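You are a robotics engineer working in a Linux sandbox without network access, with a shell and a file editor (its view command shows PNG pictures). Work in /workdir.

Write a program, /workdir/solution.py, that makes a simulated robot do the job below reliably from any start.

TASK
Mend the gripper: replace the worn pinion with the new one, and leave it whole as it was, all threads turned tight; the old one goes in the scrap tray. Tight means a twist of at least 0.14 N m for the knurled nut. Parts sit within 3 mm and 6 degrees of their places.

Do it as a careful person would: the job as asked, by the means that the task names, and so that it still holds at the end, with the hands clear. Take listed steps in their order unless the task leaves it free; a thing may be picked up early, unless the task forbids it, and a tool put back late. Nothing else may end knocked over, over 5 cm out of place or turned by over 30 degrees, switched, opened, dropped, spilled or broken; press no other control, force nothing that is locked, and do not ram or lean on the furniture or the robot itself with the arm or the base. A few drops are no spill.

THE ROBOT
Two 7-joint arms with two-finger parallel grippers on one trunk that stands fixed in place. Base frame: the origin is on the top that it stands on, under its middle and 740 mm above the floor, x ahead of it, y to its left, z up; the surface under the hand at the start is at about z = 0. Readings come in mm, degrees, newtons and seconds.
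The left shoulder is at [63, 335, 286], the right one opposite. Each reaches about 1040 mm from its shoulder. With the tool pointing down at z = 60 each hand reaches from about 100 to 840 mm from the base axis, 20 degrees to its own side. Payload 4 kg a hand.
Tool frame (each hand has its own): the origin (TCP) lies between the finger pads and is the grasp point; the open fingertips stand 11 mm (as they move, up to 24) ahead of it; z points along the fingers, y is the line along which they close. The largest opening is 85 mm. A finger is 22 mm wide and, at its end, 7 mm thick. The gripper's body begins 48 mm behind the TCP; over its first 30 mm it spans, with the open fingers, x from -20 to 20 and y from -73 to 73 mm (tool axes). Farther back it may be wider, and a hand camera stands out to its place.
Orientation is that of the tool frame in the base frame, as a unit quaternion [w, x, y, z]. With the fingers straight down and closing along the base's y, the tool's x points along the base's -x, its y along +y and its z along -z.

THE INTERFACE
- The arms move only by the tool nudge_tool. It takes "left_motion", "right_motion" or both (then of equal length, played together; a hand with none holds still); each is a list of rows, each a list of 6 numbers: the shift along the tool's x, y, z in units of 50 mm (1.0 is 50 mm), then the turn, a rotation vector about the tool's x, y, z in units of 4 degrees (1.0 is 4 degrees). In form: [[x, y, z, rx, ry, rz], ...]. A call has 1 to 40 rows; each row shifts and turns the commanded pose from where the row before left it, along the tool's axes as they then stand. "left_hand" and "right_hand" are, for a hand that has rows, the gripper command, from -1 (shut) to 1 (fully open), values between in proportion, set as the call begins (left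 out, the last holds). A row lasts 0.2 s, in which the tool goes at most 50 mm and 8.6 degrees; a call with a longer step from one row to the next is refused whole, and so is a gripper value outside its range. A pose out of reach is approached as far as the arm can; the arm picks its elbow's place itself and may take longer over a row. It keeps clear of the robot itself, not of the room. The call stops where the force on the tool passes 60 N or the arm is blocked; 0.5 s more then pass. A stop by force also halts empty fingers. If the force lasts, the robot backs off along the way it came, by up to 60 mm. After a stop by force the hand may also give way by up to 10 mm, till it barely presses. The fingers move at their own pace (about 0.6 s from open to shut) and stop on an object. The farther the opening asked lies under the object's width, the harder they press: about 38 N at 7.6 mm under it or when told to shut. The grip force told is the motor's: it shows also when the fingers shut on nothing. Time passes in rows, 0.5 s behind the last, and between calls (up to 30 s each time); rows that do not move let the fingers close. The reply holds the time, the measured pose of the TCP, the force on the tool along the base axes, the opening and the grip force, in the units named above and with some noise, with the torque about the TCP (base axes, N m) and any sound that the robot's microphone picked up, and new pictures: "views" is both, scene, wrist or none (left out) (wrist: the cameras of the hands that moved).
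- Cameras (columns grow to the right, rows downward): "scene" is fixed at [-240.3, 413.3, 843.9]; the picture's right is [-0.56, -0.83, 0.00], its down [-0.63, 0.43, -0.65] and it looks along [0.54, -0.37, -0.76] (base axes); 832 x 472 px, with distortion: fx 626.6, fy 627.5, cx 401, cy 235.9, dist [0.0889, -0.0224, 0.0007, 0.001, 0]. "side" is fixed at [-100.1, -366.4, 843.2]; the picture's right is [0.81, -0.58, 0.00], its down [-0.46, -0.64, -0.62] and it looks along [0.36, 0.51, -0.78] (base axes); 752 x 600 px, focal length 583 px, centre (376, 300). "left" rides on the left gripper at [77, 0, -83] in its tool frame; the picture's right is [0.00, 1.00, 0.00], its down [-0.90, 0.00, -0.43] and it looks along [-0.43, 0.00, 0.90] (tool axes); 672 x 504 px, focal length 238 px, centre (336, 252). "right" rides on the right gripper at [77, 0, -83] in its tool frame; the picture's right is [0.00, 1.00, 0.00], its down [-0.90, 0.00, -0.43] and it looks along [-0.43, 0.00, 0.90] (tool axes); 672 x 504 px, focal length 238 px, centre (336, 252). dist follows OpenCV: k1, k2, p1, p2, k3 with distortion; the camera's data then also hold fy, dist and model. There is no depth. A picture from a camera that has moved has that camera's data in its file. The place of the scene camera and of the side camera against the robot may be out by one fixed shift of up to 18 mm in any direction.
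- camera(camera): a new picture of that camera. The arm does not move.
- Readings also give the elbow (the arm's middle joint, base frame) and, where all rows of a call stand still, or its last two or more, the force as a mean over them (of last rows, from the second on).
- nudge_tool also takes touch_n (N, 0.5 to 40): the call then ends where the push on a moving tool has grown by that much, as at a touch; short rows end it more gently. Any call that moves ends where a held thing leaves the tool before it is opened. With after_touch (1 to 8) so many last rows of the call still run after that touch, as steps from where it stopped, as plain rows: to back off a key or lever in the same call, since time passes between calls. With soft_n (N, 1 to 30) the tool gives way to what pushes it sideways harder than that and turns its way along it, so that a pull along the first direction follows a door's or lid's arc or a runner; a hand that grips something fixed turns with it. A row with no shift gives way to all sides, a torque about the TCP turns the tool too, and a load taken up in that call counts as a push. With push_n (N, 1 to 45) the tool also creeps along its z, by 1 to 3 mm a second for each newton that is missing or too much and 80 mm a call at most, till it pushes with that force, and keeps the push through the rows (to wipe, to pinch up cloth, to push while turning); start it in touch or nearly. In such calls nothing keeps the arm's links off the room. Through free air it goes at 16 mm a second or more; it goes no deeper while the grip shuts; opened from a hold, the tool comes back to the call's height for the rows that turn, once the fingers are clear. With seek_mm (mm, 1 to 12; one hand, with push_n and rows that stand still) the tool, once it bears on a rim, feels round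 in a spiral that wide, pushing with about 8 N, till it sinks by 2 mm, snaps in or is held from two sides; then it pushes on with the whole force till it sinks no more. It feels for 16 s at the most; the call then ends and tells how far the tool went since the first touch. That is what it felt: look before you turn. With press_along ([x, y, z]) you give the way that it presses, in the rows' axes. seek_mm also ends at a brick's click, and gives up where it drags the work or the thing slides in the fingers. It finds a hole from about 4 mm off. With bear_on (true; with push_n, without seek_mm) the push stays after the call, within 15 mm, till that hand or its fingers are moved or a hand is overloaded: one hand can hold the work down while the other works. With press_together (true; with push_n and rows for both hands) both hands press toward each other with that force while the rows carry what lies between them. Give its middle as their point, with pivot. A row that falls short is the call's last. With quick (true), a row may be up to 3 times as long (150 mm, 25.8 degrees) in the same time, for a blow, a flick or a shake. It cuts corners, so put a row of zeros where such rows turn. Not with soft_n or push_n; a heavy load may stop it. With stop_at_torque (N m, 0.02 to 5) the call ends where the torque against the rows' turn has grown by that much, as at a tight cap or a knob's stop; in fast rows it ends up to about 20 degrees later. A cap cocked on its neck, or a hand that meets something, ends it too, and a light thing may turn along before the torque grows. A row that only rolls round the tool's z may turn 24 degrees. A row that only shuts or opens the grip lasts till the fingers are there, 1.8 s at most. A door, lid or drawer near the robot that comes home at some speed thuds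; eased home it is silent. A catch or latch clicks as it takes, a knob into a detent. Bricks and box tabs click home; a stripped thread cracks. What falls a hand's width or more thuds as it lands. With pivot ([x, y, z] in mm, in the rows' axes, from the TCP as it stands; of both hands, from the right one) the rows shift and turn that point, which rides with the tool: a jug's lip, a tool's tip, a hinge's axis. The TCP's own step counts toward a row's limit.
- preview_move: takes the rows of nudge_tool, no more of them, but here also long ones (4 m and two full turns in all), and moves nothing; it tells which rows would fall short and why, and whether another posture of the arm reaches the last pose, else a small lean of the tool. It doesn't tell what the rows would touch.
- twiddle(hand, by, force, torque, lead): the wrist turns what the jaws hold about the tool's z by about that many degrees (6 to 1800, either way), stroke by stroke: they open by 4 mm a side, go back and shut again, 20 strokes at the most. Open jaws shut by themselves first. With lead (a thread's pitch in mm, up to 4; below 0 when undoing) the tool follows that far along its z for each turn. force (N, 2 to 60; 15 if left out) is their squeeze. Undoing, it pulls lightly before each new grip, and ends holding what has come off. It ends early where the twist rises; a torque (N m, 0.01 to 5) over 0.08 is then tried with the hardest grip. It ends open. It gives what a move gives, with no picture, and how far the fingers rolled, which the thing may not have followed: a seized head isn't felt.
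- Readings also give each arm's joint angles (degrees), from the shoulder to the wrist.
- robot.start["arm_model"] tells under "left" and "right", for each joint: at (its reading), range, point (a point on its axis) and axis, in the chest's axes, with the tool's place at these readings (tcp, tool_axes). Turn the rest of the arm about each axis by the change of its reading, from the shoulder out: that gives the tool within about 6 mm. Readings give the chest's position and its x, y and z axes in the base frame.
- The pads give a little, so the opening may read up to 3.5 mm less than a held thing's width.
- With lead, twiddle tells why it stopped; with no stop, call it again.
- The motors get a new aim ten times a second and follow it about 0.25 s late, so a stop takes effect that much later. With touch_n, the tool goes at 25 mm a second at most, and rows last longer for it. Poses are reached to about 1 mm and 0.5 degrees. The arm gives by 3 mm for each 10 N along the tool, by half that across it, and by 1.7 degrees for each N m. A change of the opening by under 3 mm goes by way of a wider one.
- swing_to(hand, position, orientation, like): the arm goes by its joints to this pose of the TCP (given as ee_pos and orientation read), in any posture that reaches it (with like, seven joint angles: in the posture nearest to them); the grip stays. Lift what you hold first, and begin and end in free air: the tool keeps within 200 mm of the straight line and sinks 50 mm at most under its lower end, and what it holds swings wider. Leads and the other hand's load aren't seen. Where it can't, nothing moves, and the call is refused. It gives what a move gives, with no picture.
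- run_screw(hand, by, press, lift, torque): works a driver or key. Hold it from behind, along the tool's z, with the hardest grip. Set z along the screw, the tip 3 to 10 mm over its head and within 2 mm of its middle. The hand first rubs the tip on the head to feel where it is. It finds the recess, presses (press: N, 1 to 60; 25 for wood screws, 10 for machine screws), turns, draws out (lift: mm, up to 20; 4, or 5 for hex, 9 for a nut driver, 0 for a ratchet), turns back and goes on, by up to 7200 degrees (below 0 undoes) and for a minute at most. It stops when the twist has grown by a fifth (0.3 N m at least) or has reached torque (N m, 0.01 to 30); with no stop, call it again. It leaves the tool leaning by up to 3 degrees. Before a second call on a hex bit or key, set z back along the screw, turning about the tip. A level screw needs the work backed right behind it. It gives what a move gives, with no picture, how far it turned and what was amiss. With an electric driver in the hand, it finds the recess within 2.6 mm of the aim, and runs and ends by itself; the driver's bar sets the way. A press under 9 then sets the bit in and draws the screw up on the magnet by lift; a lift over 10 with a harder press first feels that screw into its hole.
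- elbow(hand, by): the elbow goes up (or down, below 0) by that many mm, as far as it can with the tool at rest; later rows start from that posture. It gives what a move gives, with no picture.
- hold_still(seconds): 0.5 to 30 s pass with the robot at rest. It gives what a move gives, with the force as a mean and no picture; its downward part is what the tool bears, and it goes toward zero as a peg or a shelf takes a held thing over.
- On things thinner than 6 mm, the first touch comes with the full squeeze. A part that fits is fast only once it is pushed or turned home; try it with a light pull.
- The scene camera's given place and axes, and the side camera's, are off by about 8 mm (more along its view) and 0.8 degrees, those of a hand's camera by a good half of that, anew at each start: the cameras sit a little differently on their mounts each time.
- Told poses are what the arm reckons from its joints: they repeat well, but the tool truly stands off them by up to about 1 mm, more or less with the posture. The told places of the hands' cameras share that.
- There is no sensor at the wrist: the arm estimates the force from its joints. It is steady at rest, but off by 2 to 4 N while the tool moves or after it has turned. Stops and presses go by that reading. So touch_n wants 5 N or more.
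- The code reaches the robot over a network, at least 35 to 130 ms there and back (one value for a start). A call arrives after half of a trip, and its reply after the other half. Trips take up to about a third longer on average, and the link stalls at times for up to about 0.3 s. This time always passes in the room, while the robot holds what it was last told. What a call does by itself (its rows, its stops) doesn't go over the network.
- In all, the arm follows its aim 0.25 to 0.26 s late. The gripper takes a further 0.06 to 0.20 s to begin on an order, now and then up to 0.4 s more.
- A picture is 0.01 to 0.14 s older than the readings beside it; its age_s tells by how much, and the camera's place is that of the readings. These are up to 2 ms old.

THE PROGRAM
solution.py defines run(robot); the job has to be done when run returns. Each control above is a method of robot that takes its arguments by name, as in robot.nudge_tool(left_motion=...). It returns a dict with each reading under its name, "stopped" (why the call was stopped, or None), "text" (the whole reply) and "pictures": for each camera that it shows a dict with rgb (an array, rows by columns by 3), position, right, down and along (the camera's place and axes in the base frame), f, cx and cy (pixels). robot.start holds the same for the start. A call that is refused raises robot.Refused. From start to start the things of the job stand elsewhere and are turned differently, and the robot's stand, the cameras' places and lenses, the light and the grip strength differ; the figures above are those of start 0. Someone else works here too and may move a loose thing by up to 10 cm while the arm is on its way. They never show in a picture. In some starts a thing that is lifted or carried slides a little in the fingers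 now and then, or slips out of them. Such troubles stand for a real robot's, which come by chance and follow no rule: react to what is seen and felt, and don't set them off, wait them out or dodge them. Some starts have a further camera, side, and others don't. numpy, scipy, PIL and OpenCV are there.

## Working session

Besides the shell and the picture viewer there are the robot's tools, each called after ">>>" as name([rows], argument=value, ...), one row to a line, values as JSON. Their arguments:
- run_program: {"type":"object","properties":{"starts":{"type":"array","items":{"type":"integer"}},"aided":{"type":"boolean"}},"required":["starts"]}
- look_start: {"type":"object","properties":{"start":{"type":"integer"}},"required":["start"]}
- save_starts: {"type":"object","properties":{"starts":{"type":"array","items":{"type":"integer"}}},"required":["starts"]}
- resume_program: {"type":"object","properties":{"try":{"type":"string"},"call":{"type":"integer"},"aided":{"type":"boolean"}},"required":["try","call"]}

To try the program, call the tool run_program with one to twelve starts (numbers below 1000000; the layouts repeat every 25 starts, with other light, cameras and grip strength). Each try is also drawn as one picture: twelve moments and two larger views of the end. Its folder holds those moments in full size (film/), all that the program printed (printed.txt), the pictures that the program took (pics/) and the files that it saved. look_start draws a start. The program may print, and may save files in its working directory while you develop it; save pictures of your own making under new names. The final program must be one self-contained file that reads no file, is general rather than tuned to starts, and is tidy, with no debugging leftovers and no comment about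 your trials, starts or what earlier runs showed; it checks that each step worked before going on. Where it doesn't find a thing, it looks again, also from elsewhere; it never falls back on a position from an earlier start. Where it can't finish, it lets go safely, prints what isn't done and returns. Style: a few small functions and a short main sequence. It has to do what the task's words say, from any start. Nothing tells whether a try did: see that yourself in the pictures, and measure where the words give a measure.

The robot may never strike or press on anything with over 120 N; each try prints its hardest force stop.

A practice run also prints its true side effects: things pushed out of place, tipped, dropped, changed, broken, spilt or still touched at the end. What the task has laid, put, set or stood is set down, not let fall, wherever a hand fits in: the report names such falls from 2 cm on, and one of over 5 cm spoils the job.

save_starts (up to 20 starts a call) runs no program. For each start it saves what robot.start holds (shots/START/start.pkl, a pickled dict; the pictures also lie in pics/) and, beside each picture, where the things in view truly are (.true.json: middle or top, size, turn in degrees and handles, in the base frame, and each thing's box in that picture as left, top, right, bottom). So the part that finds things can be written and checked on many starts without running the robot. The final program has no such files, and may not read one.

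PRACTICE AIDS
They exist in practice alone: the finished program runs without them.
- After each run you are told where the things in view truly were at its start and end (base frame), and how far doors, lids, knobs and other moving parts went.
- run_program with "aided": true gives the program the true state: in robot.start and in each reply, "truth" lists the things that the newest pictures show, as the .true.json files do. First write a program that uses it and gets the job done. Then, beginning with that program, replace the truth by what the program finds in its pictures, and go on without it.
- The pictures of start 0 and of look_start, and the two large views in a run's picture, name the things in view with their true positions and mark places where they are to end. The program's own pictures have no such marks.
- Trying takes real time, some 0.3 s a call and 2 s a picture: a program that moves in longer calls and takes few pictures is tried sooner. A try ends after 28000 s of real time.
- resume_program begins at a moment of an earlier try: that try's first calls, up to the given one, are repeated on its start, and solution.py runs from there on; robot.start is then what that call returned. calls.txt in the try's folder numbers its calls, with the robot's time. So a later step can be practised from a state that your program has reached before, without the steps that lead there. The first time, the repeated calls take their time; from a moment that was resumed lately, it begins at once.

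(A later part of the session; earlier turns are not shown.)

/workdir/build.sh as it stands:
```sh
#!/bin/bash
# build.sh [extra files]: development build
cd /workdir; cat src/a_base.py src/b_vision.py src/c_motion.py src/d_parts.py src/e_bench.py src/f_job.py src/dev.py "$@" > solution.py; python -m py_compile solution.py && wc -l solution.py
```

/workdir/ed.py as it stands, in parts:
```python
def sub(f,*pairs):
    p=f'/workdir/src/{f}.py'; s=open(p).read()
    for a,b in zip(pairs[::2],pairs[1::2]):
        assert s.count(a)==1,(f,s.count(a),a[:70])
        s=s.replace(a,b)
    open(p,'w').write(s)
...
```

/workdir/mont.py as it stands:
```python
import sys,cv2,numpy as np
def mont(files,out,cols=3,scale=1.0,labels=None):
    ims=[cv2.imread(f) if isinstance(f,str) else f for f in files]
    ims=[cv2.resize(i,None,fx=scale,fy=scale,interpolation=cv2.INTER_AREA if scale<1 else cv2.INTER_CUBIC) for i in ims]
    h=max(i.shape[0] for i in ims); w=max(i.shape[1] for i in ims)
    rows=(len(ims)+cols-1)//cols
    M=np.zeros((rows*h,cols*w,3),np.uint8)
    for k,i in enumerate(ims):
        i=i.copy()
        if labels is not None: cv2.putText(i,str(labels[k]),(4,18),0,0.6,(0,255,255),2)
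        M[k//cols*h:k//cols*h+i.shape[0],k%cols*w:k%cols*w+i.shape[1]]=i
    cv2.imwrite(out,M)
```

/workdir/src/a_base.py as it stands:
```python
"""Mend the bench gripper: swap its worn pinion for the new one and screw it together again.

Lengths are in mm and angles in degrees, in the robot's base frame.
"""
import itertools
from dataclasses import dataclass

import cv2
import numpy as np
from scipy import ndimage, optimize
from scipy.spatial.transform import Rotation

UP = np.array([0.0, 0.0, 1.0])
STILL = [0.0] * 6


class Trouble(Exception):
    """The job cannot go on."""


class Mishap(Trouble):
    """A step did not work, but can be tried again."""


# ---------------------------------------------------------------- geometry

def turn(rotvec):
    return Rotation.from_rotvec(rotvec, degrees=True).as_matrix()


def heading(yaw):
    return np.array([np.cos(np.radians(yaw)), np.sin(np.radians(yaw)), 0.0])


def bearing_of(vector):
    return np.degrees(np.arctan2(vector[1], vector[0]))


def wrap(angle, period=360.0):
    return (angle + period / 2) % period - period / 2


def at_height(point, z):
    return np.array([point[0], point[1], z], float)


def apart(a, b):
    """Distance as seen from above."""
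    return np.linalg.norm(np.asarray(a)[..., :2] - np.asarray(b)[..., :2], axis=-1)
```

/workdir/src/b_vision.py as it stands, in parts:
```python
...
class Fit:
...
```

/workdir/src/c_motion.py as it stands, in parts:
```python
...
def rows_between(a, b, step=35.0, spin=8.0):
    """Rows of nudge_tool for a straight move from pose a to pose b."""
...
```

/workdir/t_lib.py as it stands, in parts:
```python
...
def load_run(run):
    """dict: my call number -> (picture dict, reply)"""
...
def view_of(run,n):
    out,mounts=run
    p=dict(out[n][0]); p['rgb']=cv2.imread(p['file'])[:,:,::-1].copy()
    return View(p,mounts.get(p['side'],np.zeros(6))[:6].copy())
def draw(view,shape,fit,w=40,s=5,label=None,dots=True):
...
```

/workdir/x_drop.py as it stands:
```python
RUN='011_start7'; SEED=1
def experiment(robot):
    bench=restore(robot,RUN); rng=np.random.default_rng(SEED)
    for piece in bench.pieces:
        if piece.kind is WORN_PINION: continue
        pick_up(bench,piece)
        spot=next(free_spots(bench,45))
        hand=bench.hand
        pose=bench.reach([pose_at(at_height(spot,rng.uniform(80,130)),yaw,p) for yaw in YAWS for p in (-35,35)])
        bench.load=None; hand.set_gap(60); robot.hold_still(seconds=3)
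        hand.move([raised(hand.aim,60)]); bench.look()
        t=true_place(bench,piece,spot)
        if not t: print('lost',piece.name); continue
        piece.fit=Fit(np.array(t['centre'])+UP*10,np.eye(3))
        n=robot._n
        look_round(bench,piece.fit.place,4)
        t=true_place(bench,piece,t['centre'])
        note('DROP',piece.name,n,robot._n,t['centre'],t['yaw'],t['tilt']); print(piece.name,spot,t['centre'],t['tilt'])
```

```bash
cd /workdir; cat src/d_parts.py src/e_bench.py
```

```text
# ---------------------------------------------------------------- the parts

@dataclass
class Kind:
    shape: Shape
    colours: tuple
    width: float  # between the fingers
    hold: float  # how far the fingertips reach down over it
    seat: float  # height of its top when fitted
    lead: float  # how far it slides on to get there
    period: float = 0.0  # turn after which it fits again; 0 if it is round

    @property
    def height(self):
        return -min(prism[3] for prism in self.shape.prisms)

    @property
    def radius(self):
        return max(max(prism[0] + prism[2] for prism in self.shape.prisms), 14.0)


STUD = 37.0  # from the axle
NUT_SHAPE = Shape([(10.6, 0, 0, -14, 0), (7, 0, 0, -30, -14)], [(10.6, 0, 0, 0)])
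BRIDGE_SHAPE = Shape([(14.8, 0, 0, -12, -1), (17, -30, 30, -18, -12)],
                     [(14.8, 0, 0, -1), (17, -30, 30, -12), (17, -30, 30, -18), (3.6, -STUD, -STUD, -12), (3.6, STUD, STUD, -12)])
BEARING_SHAPE = Shape([(11, 0, 0, -7, 0)], [(radius, 0, 0, z) for radius in (5.4, 8.7, 10.8) for z in (0, -7)])
PINION_SHAPE = Shape([(7.9, 0, 0, -12, -0.8), (12, 0, 0, -22, -12)], [(7.9, 0, 0, -0.8), (3.6, 0, 0, -0.8), (3.6, 0, 0, -22)])
LID = Shape(BRIDGE_SHAPE.prisms + [(10.6, x, x, 4, 18) for x in (-STUD, STUD)],
            BRIDGE_SHAPE.rims[:2] + [(10.6, x, x, 18) for x in (-STUD, STUD)])
NUT = Kind(NUT_SHAPE, ("grey",), width=22, hold=15, seat=88, lead=10)
BRIDGE = Kind(BRIDGE_SHAPE, ("blue",), width=30, hold=9.5, seat=70, lead=15, period=180)
BEARING = Kind(BEARING_SHAPE, ("red", "grey"), width=22, hold=5.5, seat=55, lead=8)
NEW_PINION = Kind(PINION_SHAPE, ("gold",), width=16, hold=9, seat=48, lead=30, period=30)
WORN_PINION = Kind(PINION_SHAPE, ("brown",), width=16, hold=9, seat=48, lead=30)
HOUSING_BLOCKS = [  # half length along the studs, half length along the racks, least distance from the axle, top
    (55, 85, 0, 10), (48, 62, 0, 40), (12, 48, 33, 78), (44, 7, 30, 67)]


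@dataclass
class Piece:
    name: str
    kind: Kind
    fit: Fit = None  # where it was last known to be
    fitted: bool = True


def tooth_yaw(views, place):
    """The direction of one of the twelve teeth of an upright new pinion."""
    angles = np.arange(0, 360, 2.5)
    ring = place - 12 * UP + np.array([[r * heading(a) for a in angles] for r in (10.5, 11.5, 12.5)])
    gold = sum(view.sample(view.rgb[..., 0] - view.rgb[..., 2], ring).sum(axis=0) for view in views)
    return np.angle(gold @ np.exp(12j * np.radians(angles)), deg=True) / 12


# ---------------------------------------------------------------- the bench from above

class Ground:
    """A map of where the mat lies bare, and of how high the things on it may be."""
    CELL, CORNER, CELLS = 2.0, np.array([-160.0, -560.0]), (390, 620)
    CLUTTER, TALL = 32.0, 275.0

    def __init__(self):
        self.points = np.dstack([np.indices(self.CELLS).transpose(1, 2, 0) * self.CELL + self.CORNER, np.zeros(self.CELLS)])
        self.bare = np.zeros(self.CELLS, bool)

    def learn(self, view):
        pixels, eye = view.project(self.points), view.camera()[0]
        plain = (apart(self.points, eye) < 0.3 * eye[2]) & (pixels.imag > 2) & (pixels.imag < 170)
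        self.bare = (sample(view.coloured("mat"), pixels) > 0.5) | (self.bare & ~plain)

    def cell(self, points):
        index = np.clip(np.round((np.asarray(points)[..., :2] - self.CORNER) / self.CELL), 0, np.array(self.CELLS) - 1)
        return tuple(np.moveaxis(index.astype(int), -1, 0))

    def off_limits(self):
        """Wide stretches without mat: the leaflet, what lies beyond the mat and what has not been seen."""
        covered = cv2.morphologyEx(np.uint8(~self.bare), cv2.MORPH_CLOSE, np.ones((5, 5)))
        wide = cv2.morphologyEx(covered, cv2.MORPH_OPEN, np.ones((81, 81)))
        return cv2.dilate(wide, np.ones((1, 35))) & cv2.morphologyEx(covered, cv2.MORPH_OPEN, np.ones((21, 21))) > 0

    def heights(self):
        rows, off_limits = np.arange(self.CELLS[0])[:, None], self.off_limits()
        depth = (rows - np.maximum.accumulate(np.where(off_limits & (self.points[..., 0] > 0), 0, rows))) * self.CELL
        depth = ndimage.maximum_filter(depth, (1, 25)) * off_limits
        covered = cv2.morphologyEx(np.uint8(~self.bare), cv2.MORPH_OPEN, np.ones((3, 3)))
        return np.maximum(np.minimum(2.5 * depth, self.TALL), covered * self.CLUTTER)

    def patches(self, view, colour, z, areas):
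        """Middles and directions of the patches of a colour whose area lies in this range, the largest first."""
        mask = view.sample(view.coloured(colour), self.points + z * UP) > 0.5
        labels, count = ndimage.label(ndimage.binary_closing(mask, iterations=2))
        sizes, off_limits, found = np.bincount(labels.ravel()) * self.CELL ** 2, self.off_limits(), []
        for label in np.argsort(-sizes):
            if label and areas[0] <= sizes[label] <= areas[1]:
                points = self.points[labels == label]
                middle = points.mean(axis=0)
                if not off_limits[self.cell(middle)]:
                    found.append(Fit(at_height(middle, z), turn(UP * bearing_of(np.linalg.svd(points - middle, False)[2][0]))))
        return found


def hand_points(gap):
    """Points on the outside of the two fingers, and of the rest of the hand, in the tool frame."""
    fingers = [(x, side * (gap / 2 + out), z) for side in (-1, 1) for x in (-11, 0, 11)
               for out, z in ((0, FINGERTIP), (8, FINGERTIP), (16, 0))]
    knuckles = [(x, side * min(gap / 2 + 40, 73), -45) for side in (-1, 1) for x in (-20, 20)]
    body = [45 * heading(angle) - z * UP for angle in range(0, 360, 45) for z in (75, 130, 190, 250, 310)]
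    camera = [(77 + x, y, -65) for x in (-25, 25) for y in (-30, 0, 30)]
    return np.array(fingers, float), np.array(knuckles + body + camera, float)


# ---------------------------------------------------------------- getting about

YAWS = np.arange(0, 360, 15.0)
PITCHES = (0, -10, 10, -20, 20, -30, 30)
LOOK_GAP = 70.0
LOOKOUTS = [("right", 300, -170, 0), ("right", 250, 30, 0), ("right", 230, 230, 20),
            ("right", 200, 130, -15), ("right", 350, 100, 0), ("right", 330, -300, 0),
            ("left", 330, 440, 0), ("left", 300, 200, 0), ("left", 180, 60, 0)]  # hand, x, y, pitch


class Bench:
    """The two hands, and what is known of the things in front of them."""

    def __init__(self, robot):
        self.robot = robot
        self.hands = {side: Hand(robot, side) for side in ("right", "left")}
        self.hand = self.hands["right"]
        self.ground = Ground()
        self.views = []  # the last few pictures
        self.housing = None  # its x runs through the studs, its y along the racks
        self.pieces = []
        self.load = None  # the piece in the hand
        self.grip = None  # its pose in the tool frame

    def look(self):
        view = self.hand.look()
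        self.ground.learn(view)
        self.views = self.views[-3:] + [view]
        return view

    def look_out(self, side, x, y, pitch):
        """A picture from high up."""
        self.use(self.hands[side])
        if not self.travel(pose_at((x, y, 325), self.hand.easy_yaw((x, y, 0)), pitch), LOOK_GAP):
            raise Mishap("there is no way to a lookout")
        return self.look()

    def heights(self, without=None):
        """How high things stand on each cell of the map."""
        points, heights = self.ground.points, self.ground.heights()
        if without is not None:
            heights[(apart(points, without.fit.place) < without.kind.radius + 12) & (heights <= Ground.CLUTTER)] = 0
        if self.housing is not None:
            x, y, _ = np.abs((points - self.housing.place) @ self.housing.axes).transpose(2, 0, 1)
            for half_x, half_y, inner, top in HOUSING_BLOCKS:
                heights[(x < half_x) & (y < half_y) & (np.hypot(x, y) >= inner)] = top
        for piece in self.pieces:
            if piece.fit is not None and piece is not without and piece is not self.load:
                under = apart(points, piece.fit.place) < piece.kind.radius
                heights[under] = np.maximum(heights[under], piece.fit.place[2])
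        heights[apart(points, np.zeros(3)) < 62] = 115
        return ndimage.maximum_filter(heights, 3)

    def overlaps(self, poses, gap, heights):
        """For each pose, how far the fingers with their load, and the rest of the hand, dip into what is there."""
        fingers, rest = hand_points(gap)
        if self.load:
            rims = np.vstack([outline(r, x0, x1, z0)[0][::4] for r, x0, x1, z0, _ in self.load.kind.shape.prisms])
            fingers = np.vstack([fingers, self.grip.place + rims @ self.grip.axes.T])
        places = [poses[:, None, :3] + points @ tool_axes(poses).mT for points in (fingers, rest)]
        return [heights[self.ground.cell(points)] - points[..., 2] for points in places]

    def path_over(self, stops, gap, heights):
        """Poses along straight legs through the stops, each raised above what stands on or near the way."""
        legs = []
        for a, b in itertools.pairwise(stops):
            count = np.clip(np.ceil(max(apart(a, b) / 34, np.abs(b - a)[3:].sum() / 15.8)), 1, 32 // (len(stops) - 1))
            legs.append(np.linspace(a, b, 3 * int(count), endpoint=False))
        poses = np.vstack([*legs, stops[-1]])
        needed = poses[:, 2] + np.hstack(self.overlaps(poses, gap, heights)).max(axis=1) + 12
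        z = np.maximum(poses[:, 2], ndimage.maximum_filter1d(needed, 9))
        poses[:, 2] = np.minimum(np.maximum.accumulate(z), np.maximum.accumulate(z[::-1])[::-1])
        return [*poses[::3], stops[-1]]

    def travel(self, goal, gap=None, hover=0.0):
        """Go over whatever is in the way to `hover` above the goal; False if the arm cannot."""
        hand, heights = self.hand, self.heights()
        goal = hand.unwound(goal)
        end = raised(goal, hover)
        middle = (hand.aim + end) / 2
        detours = [[], [(260, np.clip(middle[1], -120, 180), middle[2])], [(230, 50, 250)]]
        paths = [self.path_over([hand.aim, *(pose_at(point, hand.easy_yaw(point)) for point in detour), end],
                                gap or hand.read("finger_gap"), heights) for detour in detours]
        for path in sorted(paths, key=lambda path: np.abs(np.diff([hand.aim, *path], axis=0)).sum()):
            if hand.can_follow(path + [goal]):
                hand.move(path, gap)
                hand.raise_elbow()
                return True
        return False

    def ranked(self, hand, poses, gap, target=None, dislike=lambda pose: 0):
        """Those of the poses that the hand can take, with their costs, the easiest first."""
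        heights, options = self.heights(without=target), []
        for other in self.hands.values():
            heights[apart(self.ground.points, other.base) < 60] = 400
        for pose, fingers, rest in zip(poses, *self.overlaps(np.array(poses), gap, heights)):
            if fingers.max() <= Ground.CLUTTER + 1 and rest.max() < -5 and hand.within_reach(pose):
                strain = 0.02 * abs(wrap(pose[3] - hand.easy_yaw(pose))) + 0.5 * abs(pose[4])
                options.append((np.maximum(fingers, 0).mean() + 0.1 * max(0, rest.max() + 40) + strain + dislike(pose), pose))
        return sorted(options, key=lambda option: option[0])

    def reach(self, poses, gap=None, hover=0.0, **preferences):
        """Bring the hand to `hover` above the easiest of these poses; returns that pose, or None."""
        for _, pose in self.ranked(self.hand, poses, gap or self.hand.read("finger_gap"), **preferences)[:25]:
            if self.travel(pose, gap, hover):
                return self.hand.unwound(pose)
        return None

    def hands_for(self, point):
        """The hands in the order in which they suit for taking something there; the right one is preferred."""
        poses = [pose_at(at_height(point, max(point[2], 45)) + turn(UP * yaw) @ turn([0, pitch, 0]) @ UP * FINGERTIP, yaw, pitch)
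                 for yaw in YAWS for pitch in PITCHES]
        leans = {side: min([abs(pose[4]) for _, pose in self.ranked(hand, poses, 40)], default=99)
                 for side, hand in self.hands.items()}
        return sorted(self.hands.values(), key=lambda hand: leans[hand.side] + 5 * (hand.side == "left") - 10 * (hand is self.hand))

    def use(self, hand):
        """Work with this hand from now on; the other one gets out of its way."""
        if hand is not self.hand:
            if not self.travel(self.hand.home()):
                raise Trouble("an arm cannot get out of the other one's way")
            self.hand = hand
            if not hand.calibrated:
                calibrate(self, self.housing)


# ---------------------------------------------------------------- finding things

def survey(bench):
    """Bring both arms into a known posture, map the bench and measure where the housing stands."""
    waiting = [bench.hands["left"], bench.hands["right"]]
    for hand in waiting * 2:
        try:
            if hand in waiting:
                hand.swing_home()
                waiting.remove(hand)
        except bench.robot.Refused:
            continue
    if waiting:
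        raise Trouble("the arms cannot be brought into their working posture")
    views = []
    for lookout in [lookout for lookout in LOOKOUTS if lookout[0] == "right"]:
        views.append(bench.look_out(*lookout))
        guesses = [(apart(guess.place, view.camera()[0]), guess) for view in views if len(views) >= 3
                   for guess in bench.ground.patches(view, "blue", 62, (1200, 5000))]
        for _, guess in sorted(guesses, key=lambda pair: pair[0])[:2]:
            try:
                housing = calibrate(bench, guess)
            except Mishap:
                continue
            bench.housing, bench.ground, bench.views = housing, Ground(), views
            for view in views:
                bench.ground.learn(view)
            return
    raise Trouble("the gripper to be mended was not found")


def calibrate(bench, guess):
    """Look at the bridge and its nuts from all round; this tells both how the camera sits and where they are."""
    hand, sightings = bench.hand, []
    marks = [(-STUD, 0, 18), (STUD, 0, 18), (0, 0, -1)]
    rings = [Shape([], [(radius, 0, 0, 0)]) for radius in (10.6, 10.6, 14.8)]
    lid = Fit(at_height(guess.place, BRIDGE.seat), guess.axes)
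    for back, aside, z, roll in [(20, 0, 240, 0), (40, 45, 175, 55), (0, 0, 130, 110), (50, -25, 135, 45),
                                 (0, 0, 130, -10), (30, -45, 175, -60), (0, 0, 130, -110), (40, 0, 135, -70)]:
        yaw = hand.easy_yaw(lid.place) + roll
        pose = pose_at(at_height(lid.place, z) + turn(UP * yaw) @ [back, aside, 0], yaw)
        try_pose = hand.within_reach(pose) and hover_to(bench, pose)
        if not try_pose:
            continue
        view = hand.look()
        seen = fit_shape(LID, [view], lid, (20, 20, 15), (0, 0, 7), blurs=(4, 1.5, 0))
        note("lid", seen.place, bearing_of(seen.axes[:, 0]), seen.match)
        if seen.match > 0.25:
            fits = [fit_shape(ring, [view], Fit(seen.place + seen.axes @ mark, np.eye(3)), (1.5, 1.5, 0), blurs=(0,))
                    for ring, mark in zip(rings, marks)]
            sightings.append((view, view.project(np.array([fit.place for fit in fits]))))
            lid = Fit(at_height(seen.place, BRIDGE.seat), seen.axes) if len(sightings) == 1 else lid
        elif not sightings:
            break

    def errors(unknown):
        hand.mount[:] = unknown[:6]
        points = at_height(unknown[6:8], BRIDGE.seat) + marks @ turn(UP * unknown[8]).T
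        misses = np.concatenate([view.project(points) - pixels for view, pixels in sightings])
        return np.r_[misses.real, misses.imag, unknown[:3] / 20, unknown[3:6] / 2]

    if len(sightings) < 4:
        raise Mishap("the bridge and its nuts are not seen clearly")
    start = np.r_[np.zeros(6), lid.place[:2], bearing_of(lid.axes[:, 0])]
    best = optimize.least_squares(errors, start, loss="soft_l1", f_scale=0.5).x
    note("calibration", best, errors(best))
    if np.median(np.abs(errors(best))) > 0.7:
        hand.mount[:] = 0
        raise Mishap("the pictures of the bridge do not agree")
    hand.calibrated = True
    return Fit(at_height(best[6:8], 0), turn(UP * best[8]))


def hover_to(bench, pose):
    """A straight move above the housing, where nothing is as high as the hand."""
    hand = bench.hand
    pose = hand.unwound(pose)
    if apart(hand.aim, pose) > 130:
        return bench.travel(pose, 85)
    if not hand.can_follow([pose]):
        return False
    hand.move([pose], 85)
    return True


def look_round(bench, point, count):
    """Close pictures of a point from sides that differ as much as the room allows."""
    bench.use(bench.hands_for(point)[0])
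    heights, views, yaws = bench.heights(), [], []
    poses = np.array([pose_at(point + 55 * UP, yaw, pitch) for yaw in YAWS for pitch in PITCHES])
    poses[:, :3] += 32 * (-tool_axes(poses)[:, :, 2] - UP)
    poses[:, 2] += np.clip(bench.overlaps(poses, LOOK_GAP, heights)[0].max(axis=1) + 14, 0, 80)
    for _ in range(count):
        pose = bench.reach(poses, LOOK_GAP, dislike=lambda pose: sum(0.15 * max(0, 105 - abs(wrap(pose[3] - yaw))) for yaw in yaws))
        if pose is not None:
            yaws.append(pose[3])
            views.append(bench.look())
    return views


def guesses_for(bench, piece):
    """Places where the piece may be: where it last was, then where its colour shows from ever more lookouts."""
    kind, tried = piece.kind, []
    if piece.fit is not None:
        tried.append(piece.fit.place)
        yield piece.fit
    near = piece.fit.place if piece.fit is not None else bench.housing.place
    lookouts = sorted(LOOKOUTS, key=lambda lookout: apart(lookout[1:3], near) + 400 * (lookout[0] == "left"))
    areas = np.array([0.12, 2.2]) * np.pi * kind.radius * max(prism[0] for prism in kind.shape.prisms) * 1.3
    for lookout in [None, *lookouts]:
        views = [bench.look_out(*lookout)] if lookout else list(bench.views)
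        patches = [patch for view in views for colour in kind.colours
                   for patch in bench.ground.patches(view, colour, kind.height * 0.7, areas)]
        for patch in patches:
            taken = [other.fit.place for other in bench.pieces if other is not piece and other.fit is not None]
            if all(apart(patch.place, place) > 15 for place in tried + taken):
                tried.append(patch.place)
                yield Fit(at_height(patch.place, kind.height), patch.axes)


def locate(bench, piece):
    """Find a loose piece and measure its pose."""
    kind = piece.kind
    for guess in guesses_for(bench, piece):
        views = look_round(bench, guess.place, 2)
        if len(views) < 2:
            continue
        fit = fit_shape(kind.shape, views, guess, (12, 12, 12), (0, 0, 12 * (kind is BRIDGE)), blurs=(3, 1.5, 0))
        if kind is NEW_PINION:
            fit.axes = turn(UP * tooth_yaw(views, fit.place))
        note("locate", piece.name, guess.place, fit.place, bearing_of(fit.axes[:, 0]), fit.match, truth_of(bench, piece, fit))
        if fit.match > 0.3:
            piece.fit = fit
            return
    raise Trouble(f"the {piece.name} was not found")


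def seen_at(bench, piece, fit, shift):
    """Take a picture; the pose near this one at which it shows the piece, or None."""
    seen = fit_shape(piece.kind.shape, [bench.look()], fit, shift, (0, 0, 3 * (piece.kind is BRIDGE)))
    note("seen_at", piece.name, fit.place, seen.place - fit.place, seen.match, truth_of(bench, piece, fit))
    return seen if seen.match > 0.2 else None


def find_tray(bench):
    for lookout in sorted(LOOKOUTS, key=lambda lookout: (lookout[0] == "left", lookout[2])):
        if lookout[0] == bench.hand.side:
            for patch in bench.ground.patches(bench.look_out(*lookout), "red", 10, (7000, 18000)):
                return patch.place
    raise Trouble("the scrap tray was not found")
```

```bash
cd /workdir; cat src/f_job.py src/dev.py; cat ed.py tr.sh t_lib.py; ls runs
```

```text
# ---------------------------------------------------------------- handling

def seat_of(bench, kind, stud=0):
    return Fit(bench.housing.place + bench.housing.axes @ [stud * STUD, 0, kind.seat], bench.housing.axes)


def working_yaw(bench):
    """A yaw at which the fingers pass between the studs and the jaws of the racks."""
    easy = bench.hands["right"].easy_yaw(bench.housing.place)
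    studs = bearing_of(bench.housing.axes[:, 0])
    return easy + min((wrap(studs + slant - easy, 180) for slant in (-55, 55)), key=abs)


def grasp_pose(kind, place, yaw, pitch=0.0):
    pose = pose_at(place - UP * (kind.hold - 9 * abs(np.sin(np.radians(pitch)))), yaw, pitch)
    pose[:3] -= FINGERTIP * tool_axes(pose)[:, 2]
    return pose


def close_on(bench, piece, pose):
    """Go down round the piece and grip it."""
    hand, width = bench.hand, piece.kind.width
    if hand.feel_down(pose[2], step=4, force=8) > pose[2] + 2.5:
        raise Mishap("the fingers met something on their way down")
    if not -3.5 < hand.set_gap(width - 9) - width < 1.5:
        raise Mishap("the fingers did not close on it")
    axes = tool_axes(pose)
    bench.load, bench.grip = piece, Fit((piece.fit.place - pose[:3]) @ axes, axes.T @ piece.fit.axes)


def lift(bench, by):
    """Raise the piece in the hand, slowly at first, and make sure that it came along."""
    hand, piece = bench.hand, bench.load
    piece.fitted = False
    start = hand.aim[2]
    if hand.feel_down(start + by, step=4, force=15) < start + by - 3:
        raise Mishap("it is stuck")
    check_grip(bench)


def check_grip(bench):
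    hand = bench.hand
    if hand.read("finger_force") < 5 or not -3.5 < hand.read("finger_gap") - bench.load.kind.width < 2:
        raise Mishap("it is no longer in the fingers")


def let_go(bench, width):
    """Open the fingers a little and draw them up."""
    hand = bench.hand
    bench.load = None
    hand.set_gap(width + 9)
    hand.move([raised(hand.aim, 45)], step=15)


def take_out(bench, piece):
    """Lift a fitted piece off the axle or the studs."""
    pose = bench.hand.unwound(grasp_pose(piece.kind, piece.fit.place, working_yaw(bench)))
    if not bench.travel(pose, piece.kind.width + 9, hover=piece.kind.hold + 12):
        raise Trouble("the housing is out of reach")
    close_on(bench, piece, pose)
    lift(bench, piece.kind.lead + 6)


def pick_up(bench, piece):
    """Find a loose piece and take it the way it will have to be held for fitting."""
    kind = piece.kind
    locate(bench, piece)
    yaws = YAWS
    if kind.period:
        turned = bearing_of(piece.fit.axes[:, 0])
        yaws = [turned + slant + k * kind.period for slant in (-55, 55) for k in range(round(360 / kind.period))]
    poses = [grasp_pose(kind, piece.fit.place, yaw, pitch) for yaw in yaws for pitch in PITCHES]
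    for hand in bench.hands_for(piece.fit.place):
        bench.use(hand)
        pose = bench.reach(poses, kind.width + 14, hover=kind.hold + 10, target=piece)
        if pose is not None:
            break
    else:
        raise Trouble(f"the {piece.name} is out of reach")
    close_on(bench, piece, pose)
    lift(bench, 20)


def set_down(bench, points, leans=(0,)):
    """Stand the piece in the hand on the first of these points that can be reached."""
    hand, piece, grip = bench.hand, bench.load, bench.grip
    level = Rotation.from_matrix(grip.axes.T * [-1, 1, -1]).as_euler("ZYX", degrees=True)[1]
    for point in points:
        poses = np.array([pose_at(point + UP * piece.kind.height, yaw, level + lean) for yaw in YAWS for lean in leans])
        poses[:, :3] -= tool_axes(poses) @ grip.place
        pose = bench.reach(poses, hover=16)
        if pose is not None:
            break
    else:
        raise Trouble(f"there is no place to set the {piece.name} down")
    check_grip(bench)
    note("set_down", piece.name, point, hand.feel_down(pose[2] - 6, force=5) - pose[2])
    piece.fit = Fit(point + UP * piece.kind.height, turn(UP * bearing_of(tool_axes(pose) @ grip.axes[:, 0])))
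    let_go(bench, piece.kind.width + 4)
    if not seen_at(bench, piece, piece.fit, (8, 8, 0)):
        locate(bench, piece)


def free_spots(bench, radius):
    """Bare places on the mat that the right hand reaches well, the roomiest and nearest to the housing first."""
    points, heights = bench.ground.points, bench.heights()
    room = ndimage.distance_transform_edt(heights == 0) * Ground.CELL
    headroom = np.minimum(ndimage.distance_transform_edt(heights < 100) * Ground.CELL, apart(points, bench.hands["left"].base) - 70)
    stretch = apart(points, bench.hands["right"].base)
    merit = (np.minimum(room - radius, 35) + 0.3 * np.minimum(headroom, 110) + 0.2 * np.minimum(points[..., 0], 120)
             - 0.05 * apart(points, bench.housing.place))
    merit[(room < radius + 5) | (stretch < 280) | (stretch > 620)] = -np.inf
    for _ in range(12):
        spot = points[np.unravel_index(np.argmax(merit), merit.shape)]
        if np.isfinite(merit.max()):
            yield spot
        merit[apart(points, spot) < 50] = -np.inf


def put_aside(bench):
    set_down(bench, free_spots(bench, bench.load.kind.radius))


def put_in_tray(bench, tray):
    hand, piece = bench.hand, bench.load
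    outward = at_height(tray - hand.base, 0)
    set_down(bench, [at_height(tray, 4) + 20 * outward / np.linalg.norm(outward)], leans=(0, -7, -14, -21))
    around = piece.fit.place * [1, 1, 0] + 4 * UP + np.array([24 * heading(angle) for angle in YAWS])
    view = bench.views[-1]
    share = view.sample(view.coloured("red"), around).mean()
    note("tray", tray, share)
    if share < 0.3:
        raise Mishap("it is not in the tray")


def slide_on(bench, seat, yaw, short=0.0):
    """Lower the piece in the hand on to its axle or stud until it stands `short` above its seat."""
    hand, piece = bench.hand, bench.load
    pose = hand.unwound(pose_at(seat.place + short * UP, yaw))
    pose[:3] -= tool_axes(pose) @ bench.grip.place
    if not bench.travel(pose, hover=piece.kind.lead - short + 6):
        raise Trouble("the housing is out of reach")
    check_grip(bench)
    held = Fit(hand.pose()[:3] + tool_axes(hand.pose()) @ bench.grip.place, tool_axes(hand.pose()) @ bench.grip.axes)
    seen_at(bench, piece, held, (4, 4, 0))
    reached = hand.feel_down(pose[2] - 3)
    note("slide_on", piece.name, pose, reached - pose[2])
    if reached > pose[2] + 1.5:
        hand.play([STILL] * 3, push_n=7, seek_mm=3)
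        hand.aim = hand.pose()
        if hand.aim[2] > pose[2] + 1.5:
            hand.move([raised(pose, piece.kind.lead + 10)], step=5)
            put_aside(bench)
            raise Mishap("it does not go on")
    piece.fit = seat


def fit_in(bench, piece):
    """Put a piece on the axle, its teeth or holes in line, and see that it is home."""
    kind, seat, yaw = piece.kind, seat_of(bench, piece.kind), working_yaw(bench)
    if kind.period:
        held = bearing_of(tool_axes(pose_at(seat.place, 0)) @ bench.grip.axes[:, 0])
        ideal = yaw if kind is NEW_PINION else bench.hand.easy_yaw(seat.place)
        yaw = ideal + wrap(bearing_of(seat.axes[:, 0]) - held - ideal, kind.period)
    slide_on(bench, seat, yaw)
    let_go(bench, kind.width)
    confirm_seated(bench, piece)


def confirm_seated(bench, piece):
    seat = piece.fit
    seen = seen_at(bench, piece, seat, (4, 4, 0))
    if not seen or apart(seen.place, seat.place) > 1.6:
        locate(bench, piece)
        if np.abs(piece.fit.place - seat.place).max() > 2:
            raise Mishap("it does not sit home")
    piece.fit, piece.fitted = seat, True


STROKE = 220.0


def stroke(hand, by, squeeze):
    """Grip the nut and roll the wrist."""
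    hand.set_gap(NUT.width - squeeze)
    if abs(hand.read("finger_gap") - NUT.width) > 3:
        raise Mishap("the nut is not between the fingers")
    hand.move([hand.aim + [0, 0, 0, by, 0, 0]])


def wind_back(hand, pose):
    hand.set_gap(NUT.width + 8)
    hand.move([hand.aim + [0, 0, 0, pose[3] - hand.aim[3], 0, 0], pose])


def unscrew(bench, nut):
    """Turn a nut off its stud, stroke by stroke, and lift it."""
    hand = bench.hand
    pose = grasp_pose(NUT, nut.fit.place, hand.easy_yaw(nut.fit.place))
    if not bench.travel(pose, NUT.width + 10, hover=NUT.hold + 10):
        raise Trouble("the nut is out of reach")
    pose[3] -= STROKE / 2
    hand.move([raised(pose, NUT.hold + 10)])
    close_on(bench, nut, pose)
    for turns in np.arange(1, 20) * STROKE / 360:
        stroke(hand, STROKE, 9)
        if turns > 6:
            start = hand.read("ee_pos")[2]
            hand.play(rows_between(hand.aim, raised(hand.aim, 5), 1.7) + [STILL])
            hand.aim = raised(hand.aim, 5)
            note("pull", turns, hand.read("ee_pos")[2] - start, hand.read("force"))
            if hand.read("ee_pos")[2] > start + 3:
                return lift(bench, 10)
            hand.move([raised(hand.aim, -5)])
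        wind_back(hand, raised(pose, min(turns, 6)))
    raise Trouble("a nut does not come off")


def screw_on(bench, nut, stud):
    """Set a nut on its stud, run it down with a light grip and tighten it."""
    hand, seat = bench.hand, seat_of(bench, NUT, stud)
    slide_on(bench, seat, hand.easy_yaw(seat.place), short=5.7)
    start = grasp_pose(NUT, seat.place + 5.7 * UP, hand.easy_yaw(seat.place) + STROKE / 2)
    hand.move([raised(start, -1.2) - [0, 0, 0, STROKE / 2, 0, 0]])
    bench.load = None
    stroke(hand, -STROKE / 2, 9)
    for turns in (np.arange(8) + 0.5) * STROKE / 360:
        wind_back(hand, raised(start, -turns))
        stroke(hand, -STROKE, 4)
    wind_back(hand, grasp_pose(NUT, seat.place + UP, hand.easy_yaw(seat.place)))
    for _ in range(3):
        hand.reply = bench.robot.twiddle(hand=hand.side, by=900, lead=1.0, torque=0.22)
        hand.aim = hand.pose()
        if hand.reply["stopped"]:
            break
    tight = "torque" in (hand.reply["stopped"] or "")
    let_go(bench, NUT.width)
    confirm_seated(bench, nut)
    if not tight:
        raise Trouble("a nut does not come tight")


# ---------------------------------------------------------------- the job

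def attempt(bench, piece, deliver):
    """Take a piece, from the housing or from wherever it lies, and deliver it; try again after a mishap."""
    for _ in range(5):
        try:
            if not piece.fitted:
                pick_up(bench, piece)
            elif piece.kind is NUT:
                unscrew(bench, piece)
            else:
                take_out(bench, piece)
            if bench.hand.side == "left" or abs(bench.hand.aim[4]) > 3:
                put_aside(bench)
                continue
            return deliver()
        except Mishap as mishap:
            print(f"{piece.name}: {mishap}")
            note("MISHAP", piece.name, mishap)
            if bench.load and not piece.fitted:
                below = bench.heights(without=piece)[bench.ground.cell(bench.hand.aim)]
                piece.fit = Fit(at_height(bench.hand.aim, piece.kind.height + below * (below > 35) * 0.8), piece.fit.axes)
            let_go(bench, max(piece.kind.width, bench.hand.read("finger_gap") - 9))
    raise Trouble(f"the {piece.name} could not be brought to its place")


def mend(bench):
    survey(bench)
    nuts = {stud: Piece("nut", NUT, seat_of(bench, NUT, stud)) for stud in (-1, 1)}
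    bridge, bearing, worn = (Piece(name, kind, seat_of(bench, kind)) for name, kind in
                             (("bridge", BRIDGE), ("bearing", BEARING), ("worn pinion", WORN_PINION)))
    new = Piece("new pinion", NEW_PINION, fitted=False)
    bench.pieces = [*nuts.values(), bridge, bearing, worn, new]
    locate(bench, new)
    if apart(new.fit.place, bench.hands["right"].base) > 620 or bench.hand.side == "left":
        attempt(bench, new, lambda: put_aside(bench))
    bench.use(bench.hands["right"])
    for piece in (*nuts.values(), bridge, bearing):
        attempt(bench, piece, lambda: put_aside(bench))
    tray = find_tray(bench)
    attempt(bench, worn, lambda: put_in_tray(bench, tray))
    for piece in (new, bearing, bridge):
        attempt(bench, piece, lambda: fit_in(bench, piece))
    for stud, nut in nuts.items():
        attempt(bench, nut, lambda: screw_on(bench, nut, stud))
    bench.travel(bench.hand.home())


def run(robot):
    bench = Bench(robot)
    try:
        mend(bench)
        print("done")
    except Trouble as trouble:
        print(f"Not finished: {trouble}")


# ======== development wrapper (not part of the final program) ========
import pickle as _pickle, time as _time, traceback as _tb
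_trace = open('trace.txt', 'w')
_log = []
def note(*a):
    _trace.write('   # ' + ' '.join(str(np.round(x, 2).tolist()) if isinstance(x, (np.ndarray, float, np.floating)) else str(x) for x in a) + '\n'); _trace.flush()
class _Spy:
    def __init__(self, robot):
        self._r = robot; self.start = robot.start; self.Refused = robot.Refused; self._n = 0; self._seen = {}; self.last = robot.start; self.truth = []
    def __getattr__(self, name):
        f = getattr(self._r, name)
        def call(**k):
            self._n += 1
            side = k.get('hand') or k.get('camera') or ('left' if 'left_motion' in k else 'right')
            try:
                r = f(**k)
            except self.Refused as e:
                _trace.write(f'{self._n} {name} REFUSED {e}\n'); raise
            opts = {a: (round(b, 2) if isinstance(b, float) else b) for a, b in k.items() if not a.endswith('motion') and a not in ('hand', 'camera', 'orientation', 'like')}
            s = f"{self._n} {name[:5]} {side[0]}{len(k.get(side + '_motion', []))} {opts or ''} "
            if name == 'preview_move':
                s += r['text'][:150].replace('\n', ' ')
            elif f'{side}_ee_pos' in r:
                self.last = r
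                ax = Rotation.from_quat(np.roll(r[f'{side}_orientation'], -1)).as_matrix()
                e = Rotation.from_matrix(ax * [-1, 1, -1]).as_euler('ZYX', degrees=True)
                s += f"t{r['clock']} {r[side + '_ee_pos']} {np.round(e, 1).tolist()} F{r[side + '_force']} Mz{r[side + '_moment'][2]} g{r[side + '_finger_gap']}/{r[side + '_finger_force']} J{np.round(r[side + '_joint angles']).astype(int).tolist()}"
                if r.get('stopped'): s += ' STOP ' + r['stopped'][:110]
                s += ' '.join(' !' + l[:160] for l in r['text'].split('\n') if l and not l.startswith(('left', 'right', 'chest', 'clock', 'stopped', 'pic')))
                for t in r.get('truth', []):
                    if 'centre' in t and t['name'] in ('pinion', 'worn pinion', 'ball bearing', 'bearing bridge', 'knurled nut') and r[side + '_finger_force'] > 4:
                        rel = ax.T @ (np.array(t['centre']) - r[side + '_ee_pos'])
                        if np.linalg.norm(rel - [0, 0, 22]) < 12: s += f" <{t['name']} rel{np.round(rel, 1).tolist()} tilt{t['tilt']}>"
            if r.get('truth'): self.truth = r['truth']
            _log.append((self._n, name, k, {a: b for a, b in r.items() if a != 'pictures'}, {c: {a: b for a, b in p.items() if a != 'rgb'} for c, p in r.get('pictures', {}).items()}))
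            _trace.write(s.replace(', ', ',') + '\n'); _trace.flush()
            return r
        return call
_run = run
def run(robot):
    t0 = _time.time(); spy = _Spy(robot)
    try:
        (experiment if 'experiment' in globals() else _run)(spy)
    except Exception:
        print(_tb.format_exc()[-900:])
    print('real', round(_time.time() - t0), 'sim', spy.last['clock'], 'calls', spy._n)
    _pickle.dump(_log, open('log.pkl', 'wb'))
_NAMES = {'nut': 'knurled nut', 'bridge': 'bearing bridge', 'bearing': 'ball bearing', 'worn pinion': 'worn pinion', 'new pinion': 'pinion'}
def truth_of(bench, piece, fit):
    ts = [t for t in bench.robot.truth if t['name'] == _NAMES[piece.name] and 'centre' in t]
    if not ts: return ''
    t = min(ts, key=lambda t: apart(t['centre'], fit.place))
    return f"TRUE {t['centre']} yaw {t['yaw']} tilt {t['tilt']}"
def restore(robot, run, fitted=()):
    """Rebuild the bench's state for a resumed try."""
    import json, re
    robot.start = dict(robot.start)
    robot.start.setdefault('arm_model', {s: {'point': [[60, y * 330, -128.3], [63, y * 334.5, 0]]} for s, y in (('left', 1), ('right', -1))})
    bench = Bench(robot)
    line = [l for l in open(f'/workdir/runs/{run}/trace.txt') if '# calibration' in l][0]
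    c = np.array(json.loads(line[line.index('['):line.index(']') + 1]))
    bench.hand.mount[:] = c[:6]; bench.hand.calibrated = True
    bench.housing = Fit(at_height(c[6:8], 0), turn(UP * c[8]))
    bench.hand.move([raised(bench.hand.aim, max(0, 325 - bench.hand.aim[2]))])
    things = {}
    for l in LOOKOUTS[:3]:
        bench.look_out(*l)
        for t in robot.truth:
            if 'centre' in t: things[t['name'], tuple(np.round(np.array(t['centre'][:2]) / 8))] = t
    kinds = {'nut': NUT, 'bridge': BRIDGE, 'bearing': BEARING, 'worn pinion': WORN_PINION, 'new pinion': NEW_PINION}
    for name, kind in kinds.items():
        for (n, _), t in things.items():
            if n == _NAMES[name]:
                fit = Fit(np.array(t['centre']) + UP * kind.height / 2, turn(UP * (t['yaw'] + 90)))
                bench.pieces.append(Piece(name, kind, fit, t['centre'][2] > 30))
    return bench
def true_place(bench, piece, near):
    ts = [t for t in bench.robot.truth if t['name'] == _NAMES[piece.name] and 'centre' in t]
    return min(ts, key=lambda t: apart(t['centre'], near)) if ts else None
def sub(f,*pairs):
    p=f'/workdir/src/{f}.py'; s=open(p).read()
    for a,b in zip(pairs[::2],pairs[1::2]):
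        assert s.count(a)==1,(f,s.count(a),a[:70])
        s=s.replace(a,b)
    open(p,'w').write(s)
def between(f,a,b,new):
    p=f'/workdir/src/{f}.py'; s=open(p).read()
    assert s.count(a)==1,(f,s.count(a),a)
    i=s.index(a); j=s.index(b,i+1) if b else len(s)
    open(p,'w').write(s[:i]+new+s[j:])
#!/bin/bash
# tr.sh run from to : compact trace
awk -v a=$2 -v b=$3 '$1+0>0{n=$1} n>=a&&n<=b' /workdir/runs/$1/trace.txt | grep -v " camer \| previ .*every row" | sed -e 's/ Mz[-0-9.]*//' -e "s/'right_hand'/rh/; s/'left_hand'/lh/; s/'touch_n'/tn/; s/; the commanded pose.*one//; s/ nudge//" | ( [ -z "$J" ] && sed -e 's/ J\[[^]]*\]//' || cat ) | cut -c1-${W:-210}
import pickle,time,sys,glob,os,re,json
for _f in ('a_base','b_vision','c_motion','d_parts','e_bench','f_job'): exec(open(f'/workdir/src/{_f}.py').read())
from mont import mont
np.set_printoptions(suppress=True,linewidth=160,precision=2)
def note(*a): pass
def load_run(run):
    """dict: my call number -> (picture dict, reply)"""
    d=glob.glob(f'/workdir/runs/{run}*')[0]
    log=pickle.load(open(d+'/log.pkl','rb'))
    fs=[f for f in sorted(glob.glob(d+'/pics/*.png'),key=lambda f:int(os.path.basename(f).split('_')[0])) if not os.path.basename(f).startswith('000')]
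    calls=[(n,r,p) for n,name,k,r,p in log if p]
    fs=fs[len(fs)-len(calls):]
    out={}
    for (n,r,p),f in zip(calls,fs):
        side=list(p)[0]; out[n]=(dict(p[side],file=f,side=side),r)
    mounts={}
    side='right'
    for l in open(d+'/trace.txt'):
        m=re.match(r'\d+ \w+ ([lr])',l)
        if m: side={'l':'left','r':'right'}[m.group(1)]
        if '# calibration' in l: mounts[side]=np.array(json.loads(l[l.index('['):l.index(']')+1]))
    return out,mounts
def view_of(run,n):
    out,mounts=run
    p=dict(out[n][0]); p['rgb']=cv2.imread(p['file'])[:,:,::-1].copy()
    return View(p,mounts.get(p['side'],np.zeros(6))[:6].copy())
def draw(view,shape,fit,w=40,s=5,label=None,dots=True):
    c=view.project(fit.place); u,v=int(c.real),int(c.imag)
    im=cv2.resize(cv2.getRectSubPix(np.clip(view.rgb*1.4,0,255).astype(np.uint8)[:,:,::-1].copy(),(2*w+1,2*w+1),(u,v)),None,fx=s,fy=s,interpolation=cv2.INTER_CUBIC)
    if dots:
        p,t=shape.edges(fit.axes.T@(view.camera()[0]-fit.place))
        for q in view.project(fit.place+p@fit.axes.T):
            cv2.circle(im,(int(round((q.real-u+w+.5)*s-.5)),int(round((q.imag-v+w+.5)*s-.5))),1,(255,0,255),-1)
    if label: cv2.putText(im,str(label),(4,16),0,0.5,(0,255,255),1)
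    return im
003_start0
004_start0
005_start0
006_start0
007_start0
008_start0
009_start12
009_start15
009_start6
009_start7
010_start7
011_start0
011_start15
011_start3
011_start7
```

```bash
cd /workdir; ./build.sh x_drop.py; sed -n 180,190p runs/011_start7/calls.txt | cut -c1-150
```

```text
1095 solution.py
180 386.8 s preview_move
181 390.9 s nudge_tool
182 393.1 s nudge_tool
183 394.2 s nudge_tool
184 395.8 s nudge_tool
185 395.9 s camera
186 396.4 s preview_move
187 400.1 s nudge_tool
188 400.2 s camera
189 400.4 s preview_move
190 402.7 s nudge_tool
```

>>> resume_program(try="011_start7", call=185, aided=true)

```text
start 7: the program ran to its end; ended at 398 s after 2 calls; force stops 0; side effects: none; picture: runs/012_start7/film.png
truly, at the start (base frame, mm): gripper housing middle [162.0, -32.0, 34.0], turned -66.0 degrees; finger rack middle [160.0, -43.0, 52.0], turned -66.0 degrees; finger rack middle [163.0, -20.0, 52.0], turned 114.0 degrees; pinion middle [284.0, 146.0, 11.0], turned -23.0 degrees; bearing bridge middle [162.0, -32.0, 61.0], turned -66.0 degrees; knurled nut middle [128.0, -47.0, 73.0], turned -66.0 degrees; knurled nut middle [195.0, -16.0, 73.0], turned -66.0 degrees; worn pinion middle [162.0, -32.0, 37.0], turned -66.0 degrees; scrap tray top [200.0, -270.0, 4.0], turned 90.0 degrees; leaflet middle [460.0, -59.0, 133.0], turned -80.0 degrees
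truly, at the end (base frame, mm): gripper housing middle [162.0, -32.0, 34.0], turned -66.0 degrees; finger rack middle [160.0, -44.0, 52.0], turned -66.0 degrees; finger rack middle [164.0, -20.0, 52.0], turned 114.0 degrees; pinion middle [284.0, 146.0, 11.0], turned -23.0 degrees; ball bearing middle [233.0, 74.0, 4.0], turned -85.0 degrees; bearing bridge middle [64.0, 161.0, 9.0], turned -55.0 degrees; knurled nut middle [258.0, 15.0, 15.0], turned -153.0 degrees; knurled nut middle [286.0, -45.0, 15.0], turned -156.0 degrees; worn pinion middle [221.0, -266.0, 15.0], turned -132.0 degrees; scrap tray top [200.0, -270.0, 4.0], turned 90.0 degrees; scrap tray middle [200.0, -270.0, 8.0], turned -90.0 degrees; leaflet middle [460.0, -59.0, 133.0], turned -80.0 degrees; spares dish middle [200.0, 220.0, 8.0], turned -90.0 degrees
in globals() else _run)(spy)
    ~~~~~~~~~~~~~~~~~~~~~~~~~~~~~~~~~~~~~~~~~~~~~~~~~~~^^^^^
  File "solution.py", line 1080, in experiment
    bench=restore(robot,RUN); rng=np.random.default_rng(SEED)
  File "solution.py", line 1065, in restore
    bench.look_out(*l)
    ~~~~~~~~~~~~~~^^^^
  File "solution.py", line 455, in look_out
    if not self.travel(pose_at((x, y, 325), self.hand.easy_yaw((x, y, 0)), pitch), LOOK_GAP):
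           ~~~~~~~~~~~^^^^^^^^^^^^^^^^^^^^^^^^^^^^^^^^^^^^^^^^^^^^^^^^^^^^^^^^^^^^^^^^^^^^^^
  File "solution.py", line 507, in travel
    hand.move(path, gap)
    ~~~~~~~~~^^^^^^^^^^^
  File "solution.py", line 263, in move
    rows += [STILL] * (upright is not None and upright != (apart(a, b) < 1)) + rows_between(a, b, step)
            ~~~~~~~~^~~~~~~~~~~~~~~~~~~~~~~~~~~~~~~~~~~~~~~~~~~~~~~~~~~~~~~~
TypeError: can't multiply sequence by non-int of type 'numpy.bool'

real 2 sim 398.2 calls 2
```

```bash
cd /workdir; python - <<'E'
from ed import *
sub('c_motion','''                rows += [STILL] * (upright is not None and upright != (apart(a, b) < 1)) + rows_between(a, b, step)
                upright = apart(a, b) < 1
''','''                if rows and upright != (apart(a, b) < 1):
                    rows.append(STILL)
                rows += rows_between(a, b, step)
                upright = apart(a, b) < 1
''')
E
./build.sh x_drop.py
```

```text
1097 solution.py
```

>>> resume_program(try="011_start7", call=185, aided=true)

```text
start 7: the program ran to its end; ended at 626 s after 155 calls; force stops 0; side effects: none; picture: runs/013_start7/film.png
truly, at the start (base frame, mm): gripper housing middle [162.0, -32.0, 34.0], turned -66.0 degrees; finger rack middle [160.0, -43.0, 52.0], turned -66.0 degrees; finger rack middle [163.0, -20.0, 52.0], turned 114.0 degrees; pinion middle [284.0, 146.0, 11.0], turned -23.0 degrees; bearing bridge middle [162.0, -32.0, 61.0], turned -66.0 degrees; knurled nut middle [128.0, -47.0, 73.0], turned -66.0 degrees; knurled nut middle [195.0, -16.0, 73.0], turned -66.0 degrees; worn pinion middle [162.0, -32.0, 37.0], turned -66.0 degrees; scrap tray top [200.0, -270.0, 4.0], turned 90.0 degrees; leaflet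 middle [460.0, -59.0, 133.0], turned -80.0 degrees
truly, at the end (base frame, mm): gripper housing middle [162.0, -32.0, 34.0], turned -66.0 degrees; finger rack middle [160.0, -44.0, 52.0], turned -66.0 degrees; finger rack middle [164.0, -20.0, 52.0], turned 114.0 degrees; pinion middle [317.0, -331.0, 11.0], turned -89.0 degrees; ball bearing middle [257.0, 34.0, 4.0], turned -83.0 degrees; bearing bridge middle [296.0, -187.0, 9.0], turned -78.0 degrees; knurled nut middle [314.0, -79.0, 11.0], turned -42.0 degrees; knurled nut middle [314.0, 176.0, 10.0], turned 10.0 degrees; worn pinion middle [221.0, -266.0, 15.0], turned -132.0 degrees; scrap tray top [200.0, -270.0, 4.0], turned 90.0 degrees; scrap tray middle [200.0, -270.0, 8.0], turned -90.0 degrees; leaflet middle [460.0, -59.0, 133.0], turned -80.0 degrees; spares dish middle [200.0, 220.0, 8.0], turned -90.0 degrees
nut [ 296. -150.    0.] [314.0, -79.0, 11.0] 90
nut [326. 230.   0.] [314.0, 176.0, 10.0] 78
bridge [ 304. -168.    0.] [296.0, -187.0, 9.0] 0
bearing [268.  56.   0.] [257.0, 34.0, 4.0] 0
new pinion [ 340. -340.    0.] [317.0, -331.0, 11.0] 0
real 256 sim 625.4 calls 155
```

```bash
cd /workdir; grep "# DROP\|# locate\|MISHAP" runs/013_start7/trace.txt | cut -c1-220; cat > t_drop.py <<'E'
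from t_lib import *
name=sys.argv[1]
run=load_run(name); 
if not run[1]: run=(run[0],load_run(sys.argv[2])[1])
ims=[]
for l in open(glob.glob(f'runs/{name}*')[0]+'/trace.txt'):
    m=re.search(r'# DROP (.*) (\d+) (\d+) (\[.*\]) (\S+) (\S+)',l)
    if m:
        c=np.array(json.loads(m.group(4)),float)
        for n in run[0]:
            if int(m.group(2))<n<=int(m.group(3)):
                ims.append(draw(view_of(run,n),None,Fit(c,np.eye(3)),w=50,s=3,label=f'{m.group(1)} {n}',dots=False))
mont(ims,4,'v/m.png') if False else cv2.imwrite('v/m.png',np.vstack([np.hstack(ims[i:i+4]) for i in range(0,len(ims)//4*4,4)]))
E
python t_drop.py 013_start7 011_start7
```

```text
   # locate nut [258.0, 15.0, 30.0] [258.2, 14.8, 29.77] -63.0 0.78 TRUE [258.0, 15.0, 15.0] yaw -153.0 tilt 0
   # DROP nut 27 39 [314.0, -79.0, 11.0] -42.0 90
   # locate nut [286.0, -45.0, 30.0] [286.58, -45.55, 30.0] -66.0 0.75 TRUE [286.0, -45.0, 15.0] yaw -156.0 tilt 0
   # DROP nut 56 68 [314.0, 176.0, 10.0] 10.0 78
   # locate bridge [64.0, 161.0, 18.0] [64.17, 160.26, 18.17] 34.63 0.54 TRUE [64.0, 161.0, 9.0] yaw -55.0 tilt 0
   # DROP bridge 85 97 [296.0, -187.0, 9.0] -78.0 0
   # locate bearing [233.0, 74.0, 7.5] [232.69, 73.41, 6.76] 5.0 0.56 TRUE [233.0, 74.0, 4.0] yaw -85.0 tilt 0
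   # DROP bearing 114 126 [257.0, 34.0, 4.0] -83.0 0
   # locate new pinion [284.0, 146.0, 22.0] [285.02, 145.54, 21.4] 7.06 0.56 TRUE [284.0, 146.0, 11.0] yaw -23.0 tilt 0
   # DROP new pinion 143 155 [317.0, -331.0, 11.0] -89.0 0
```

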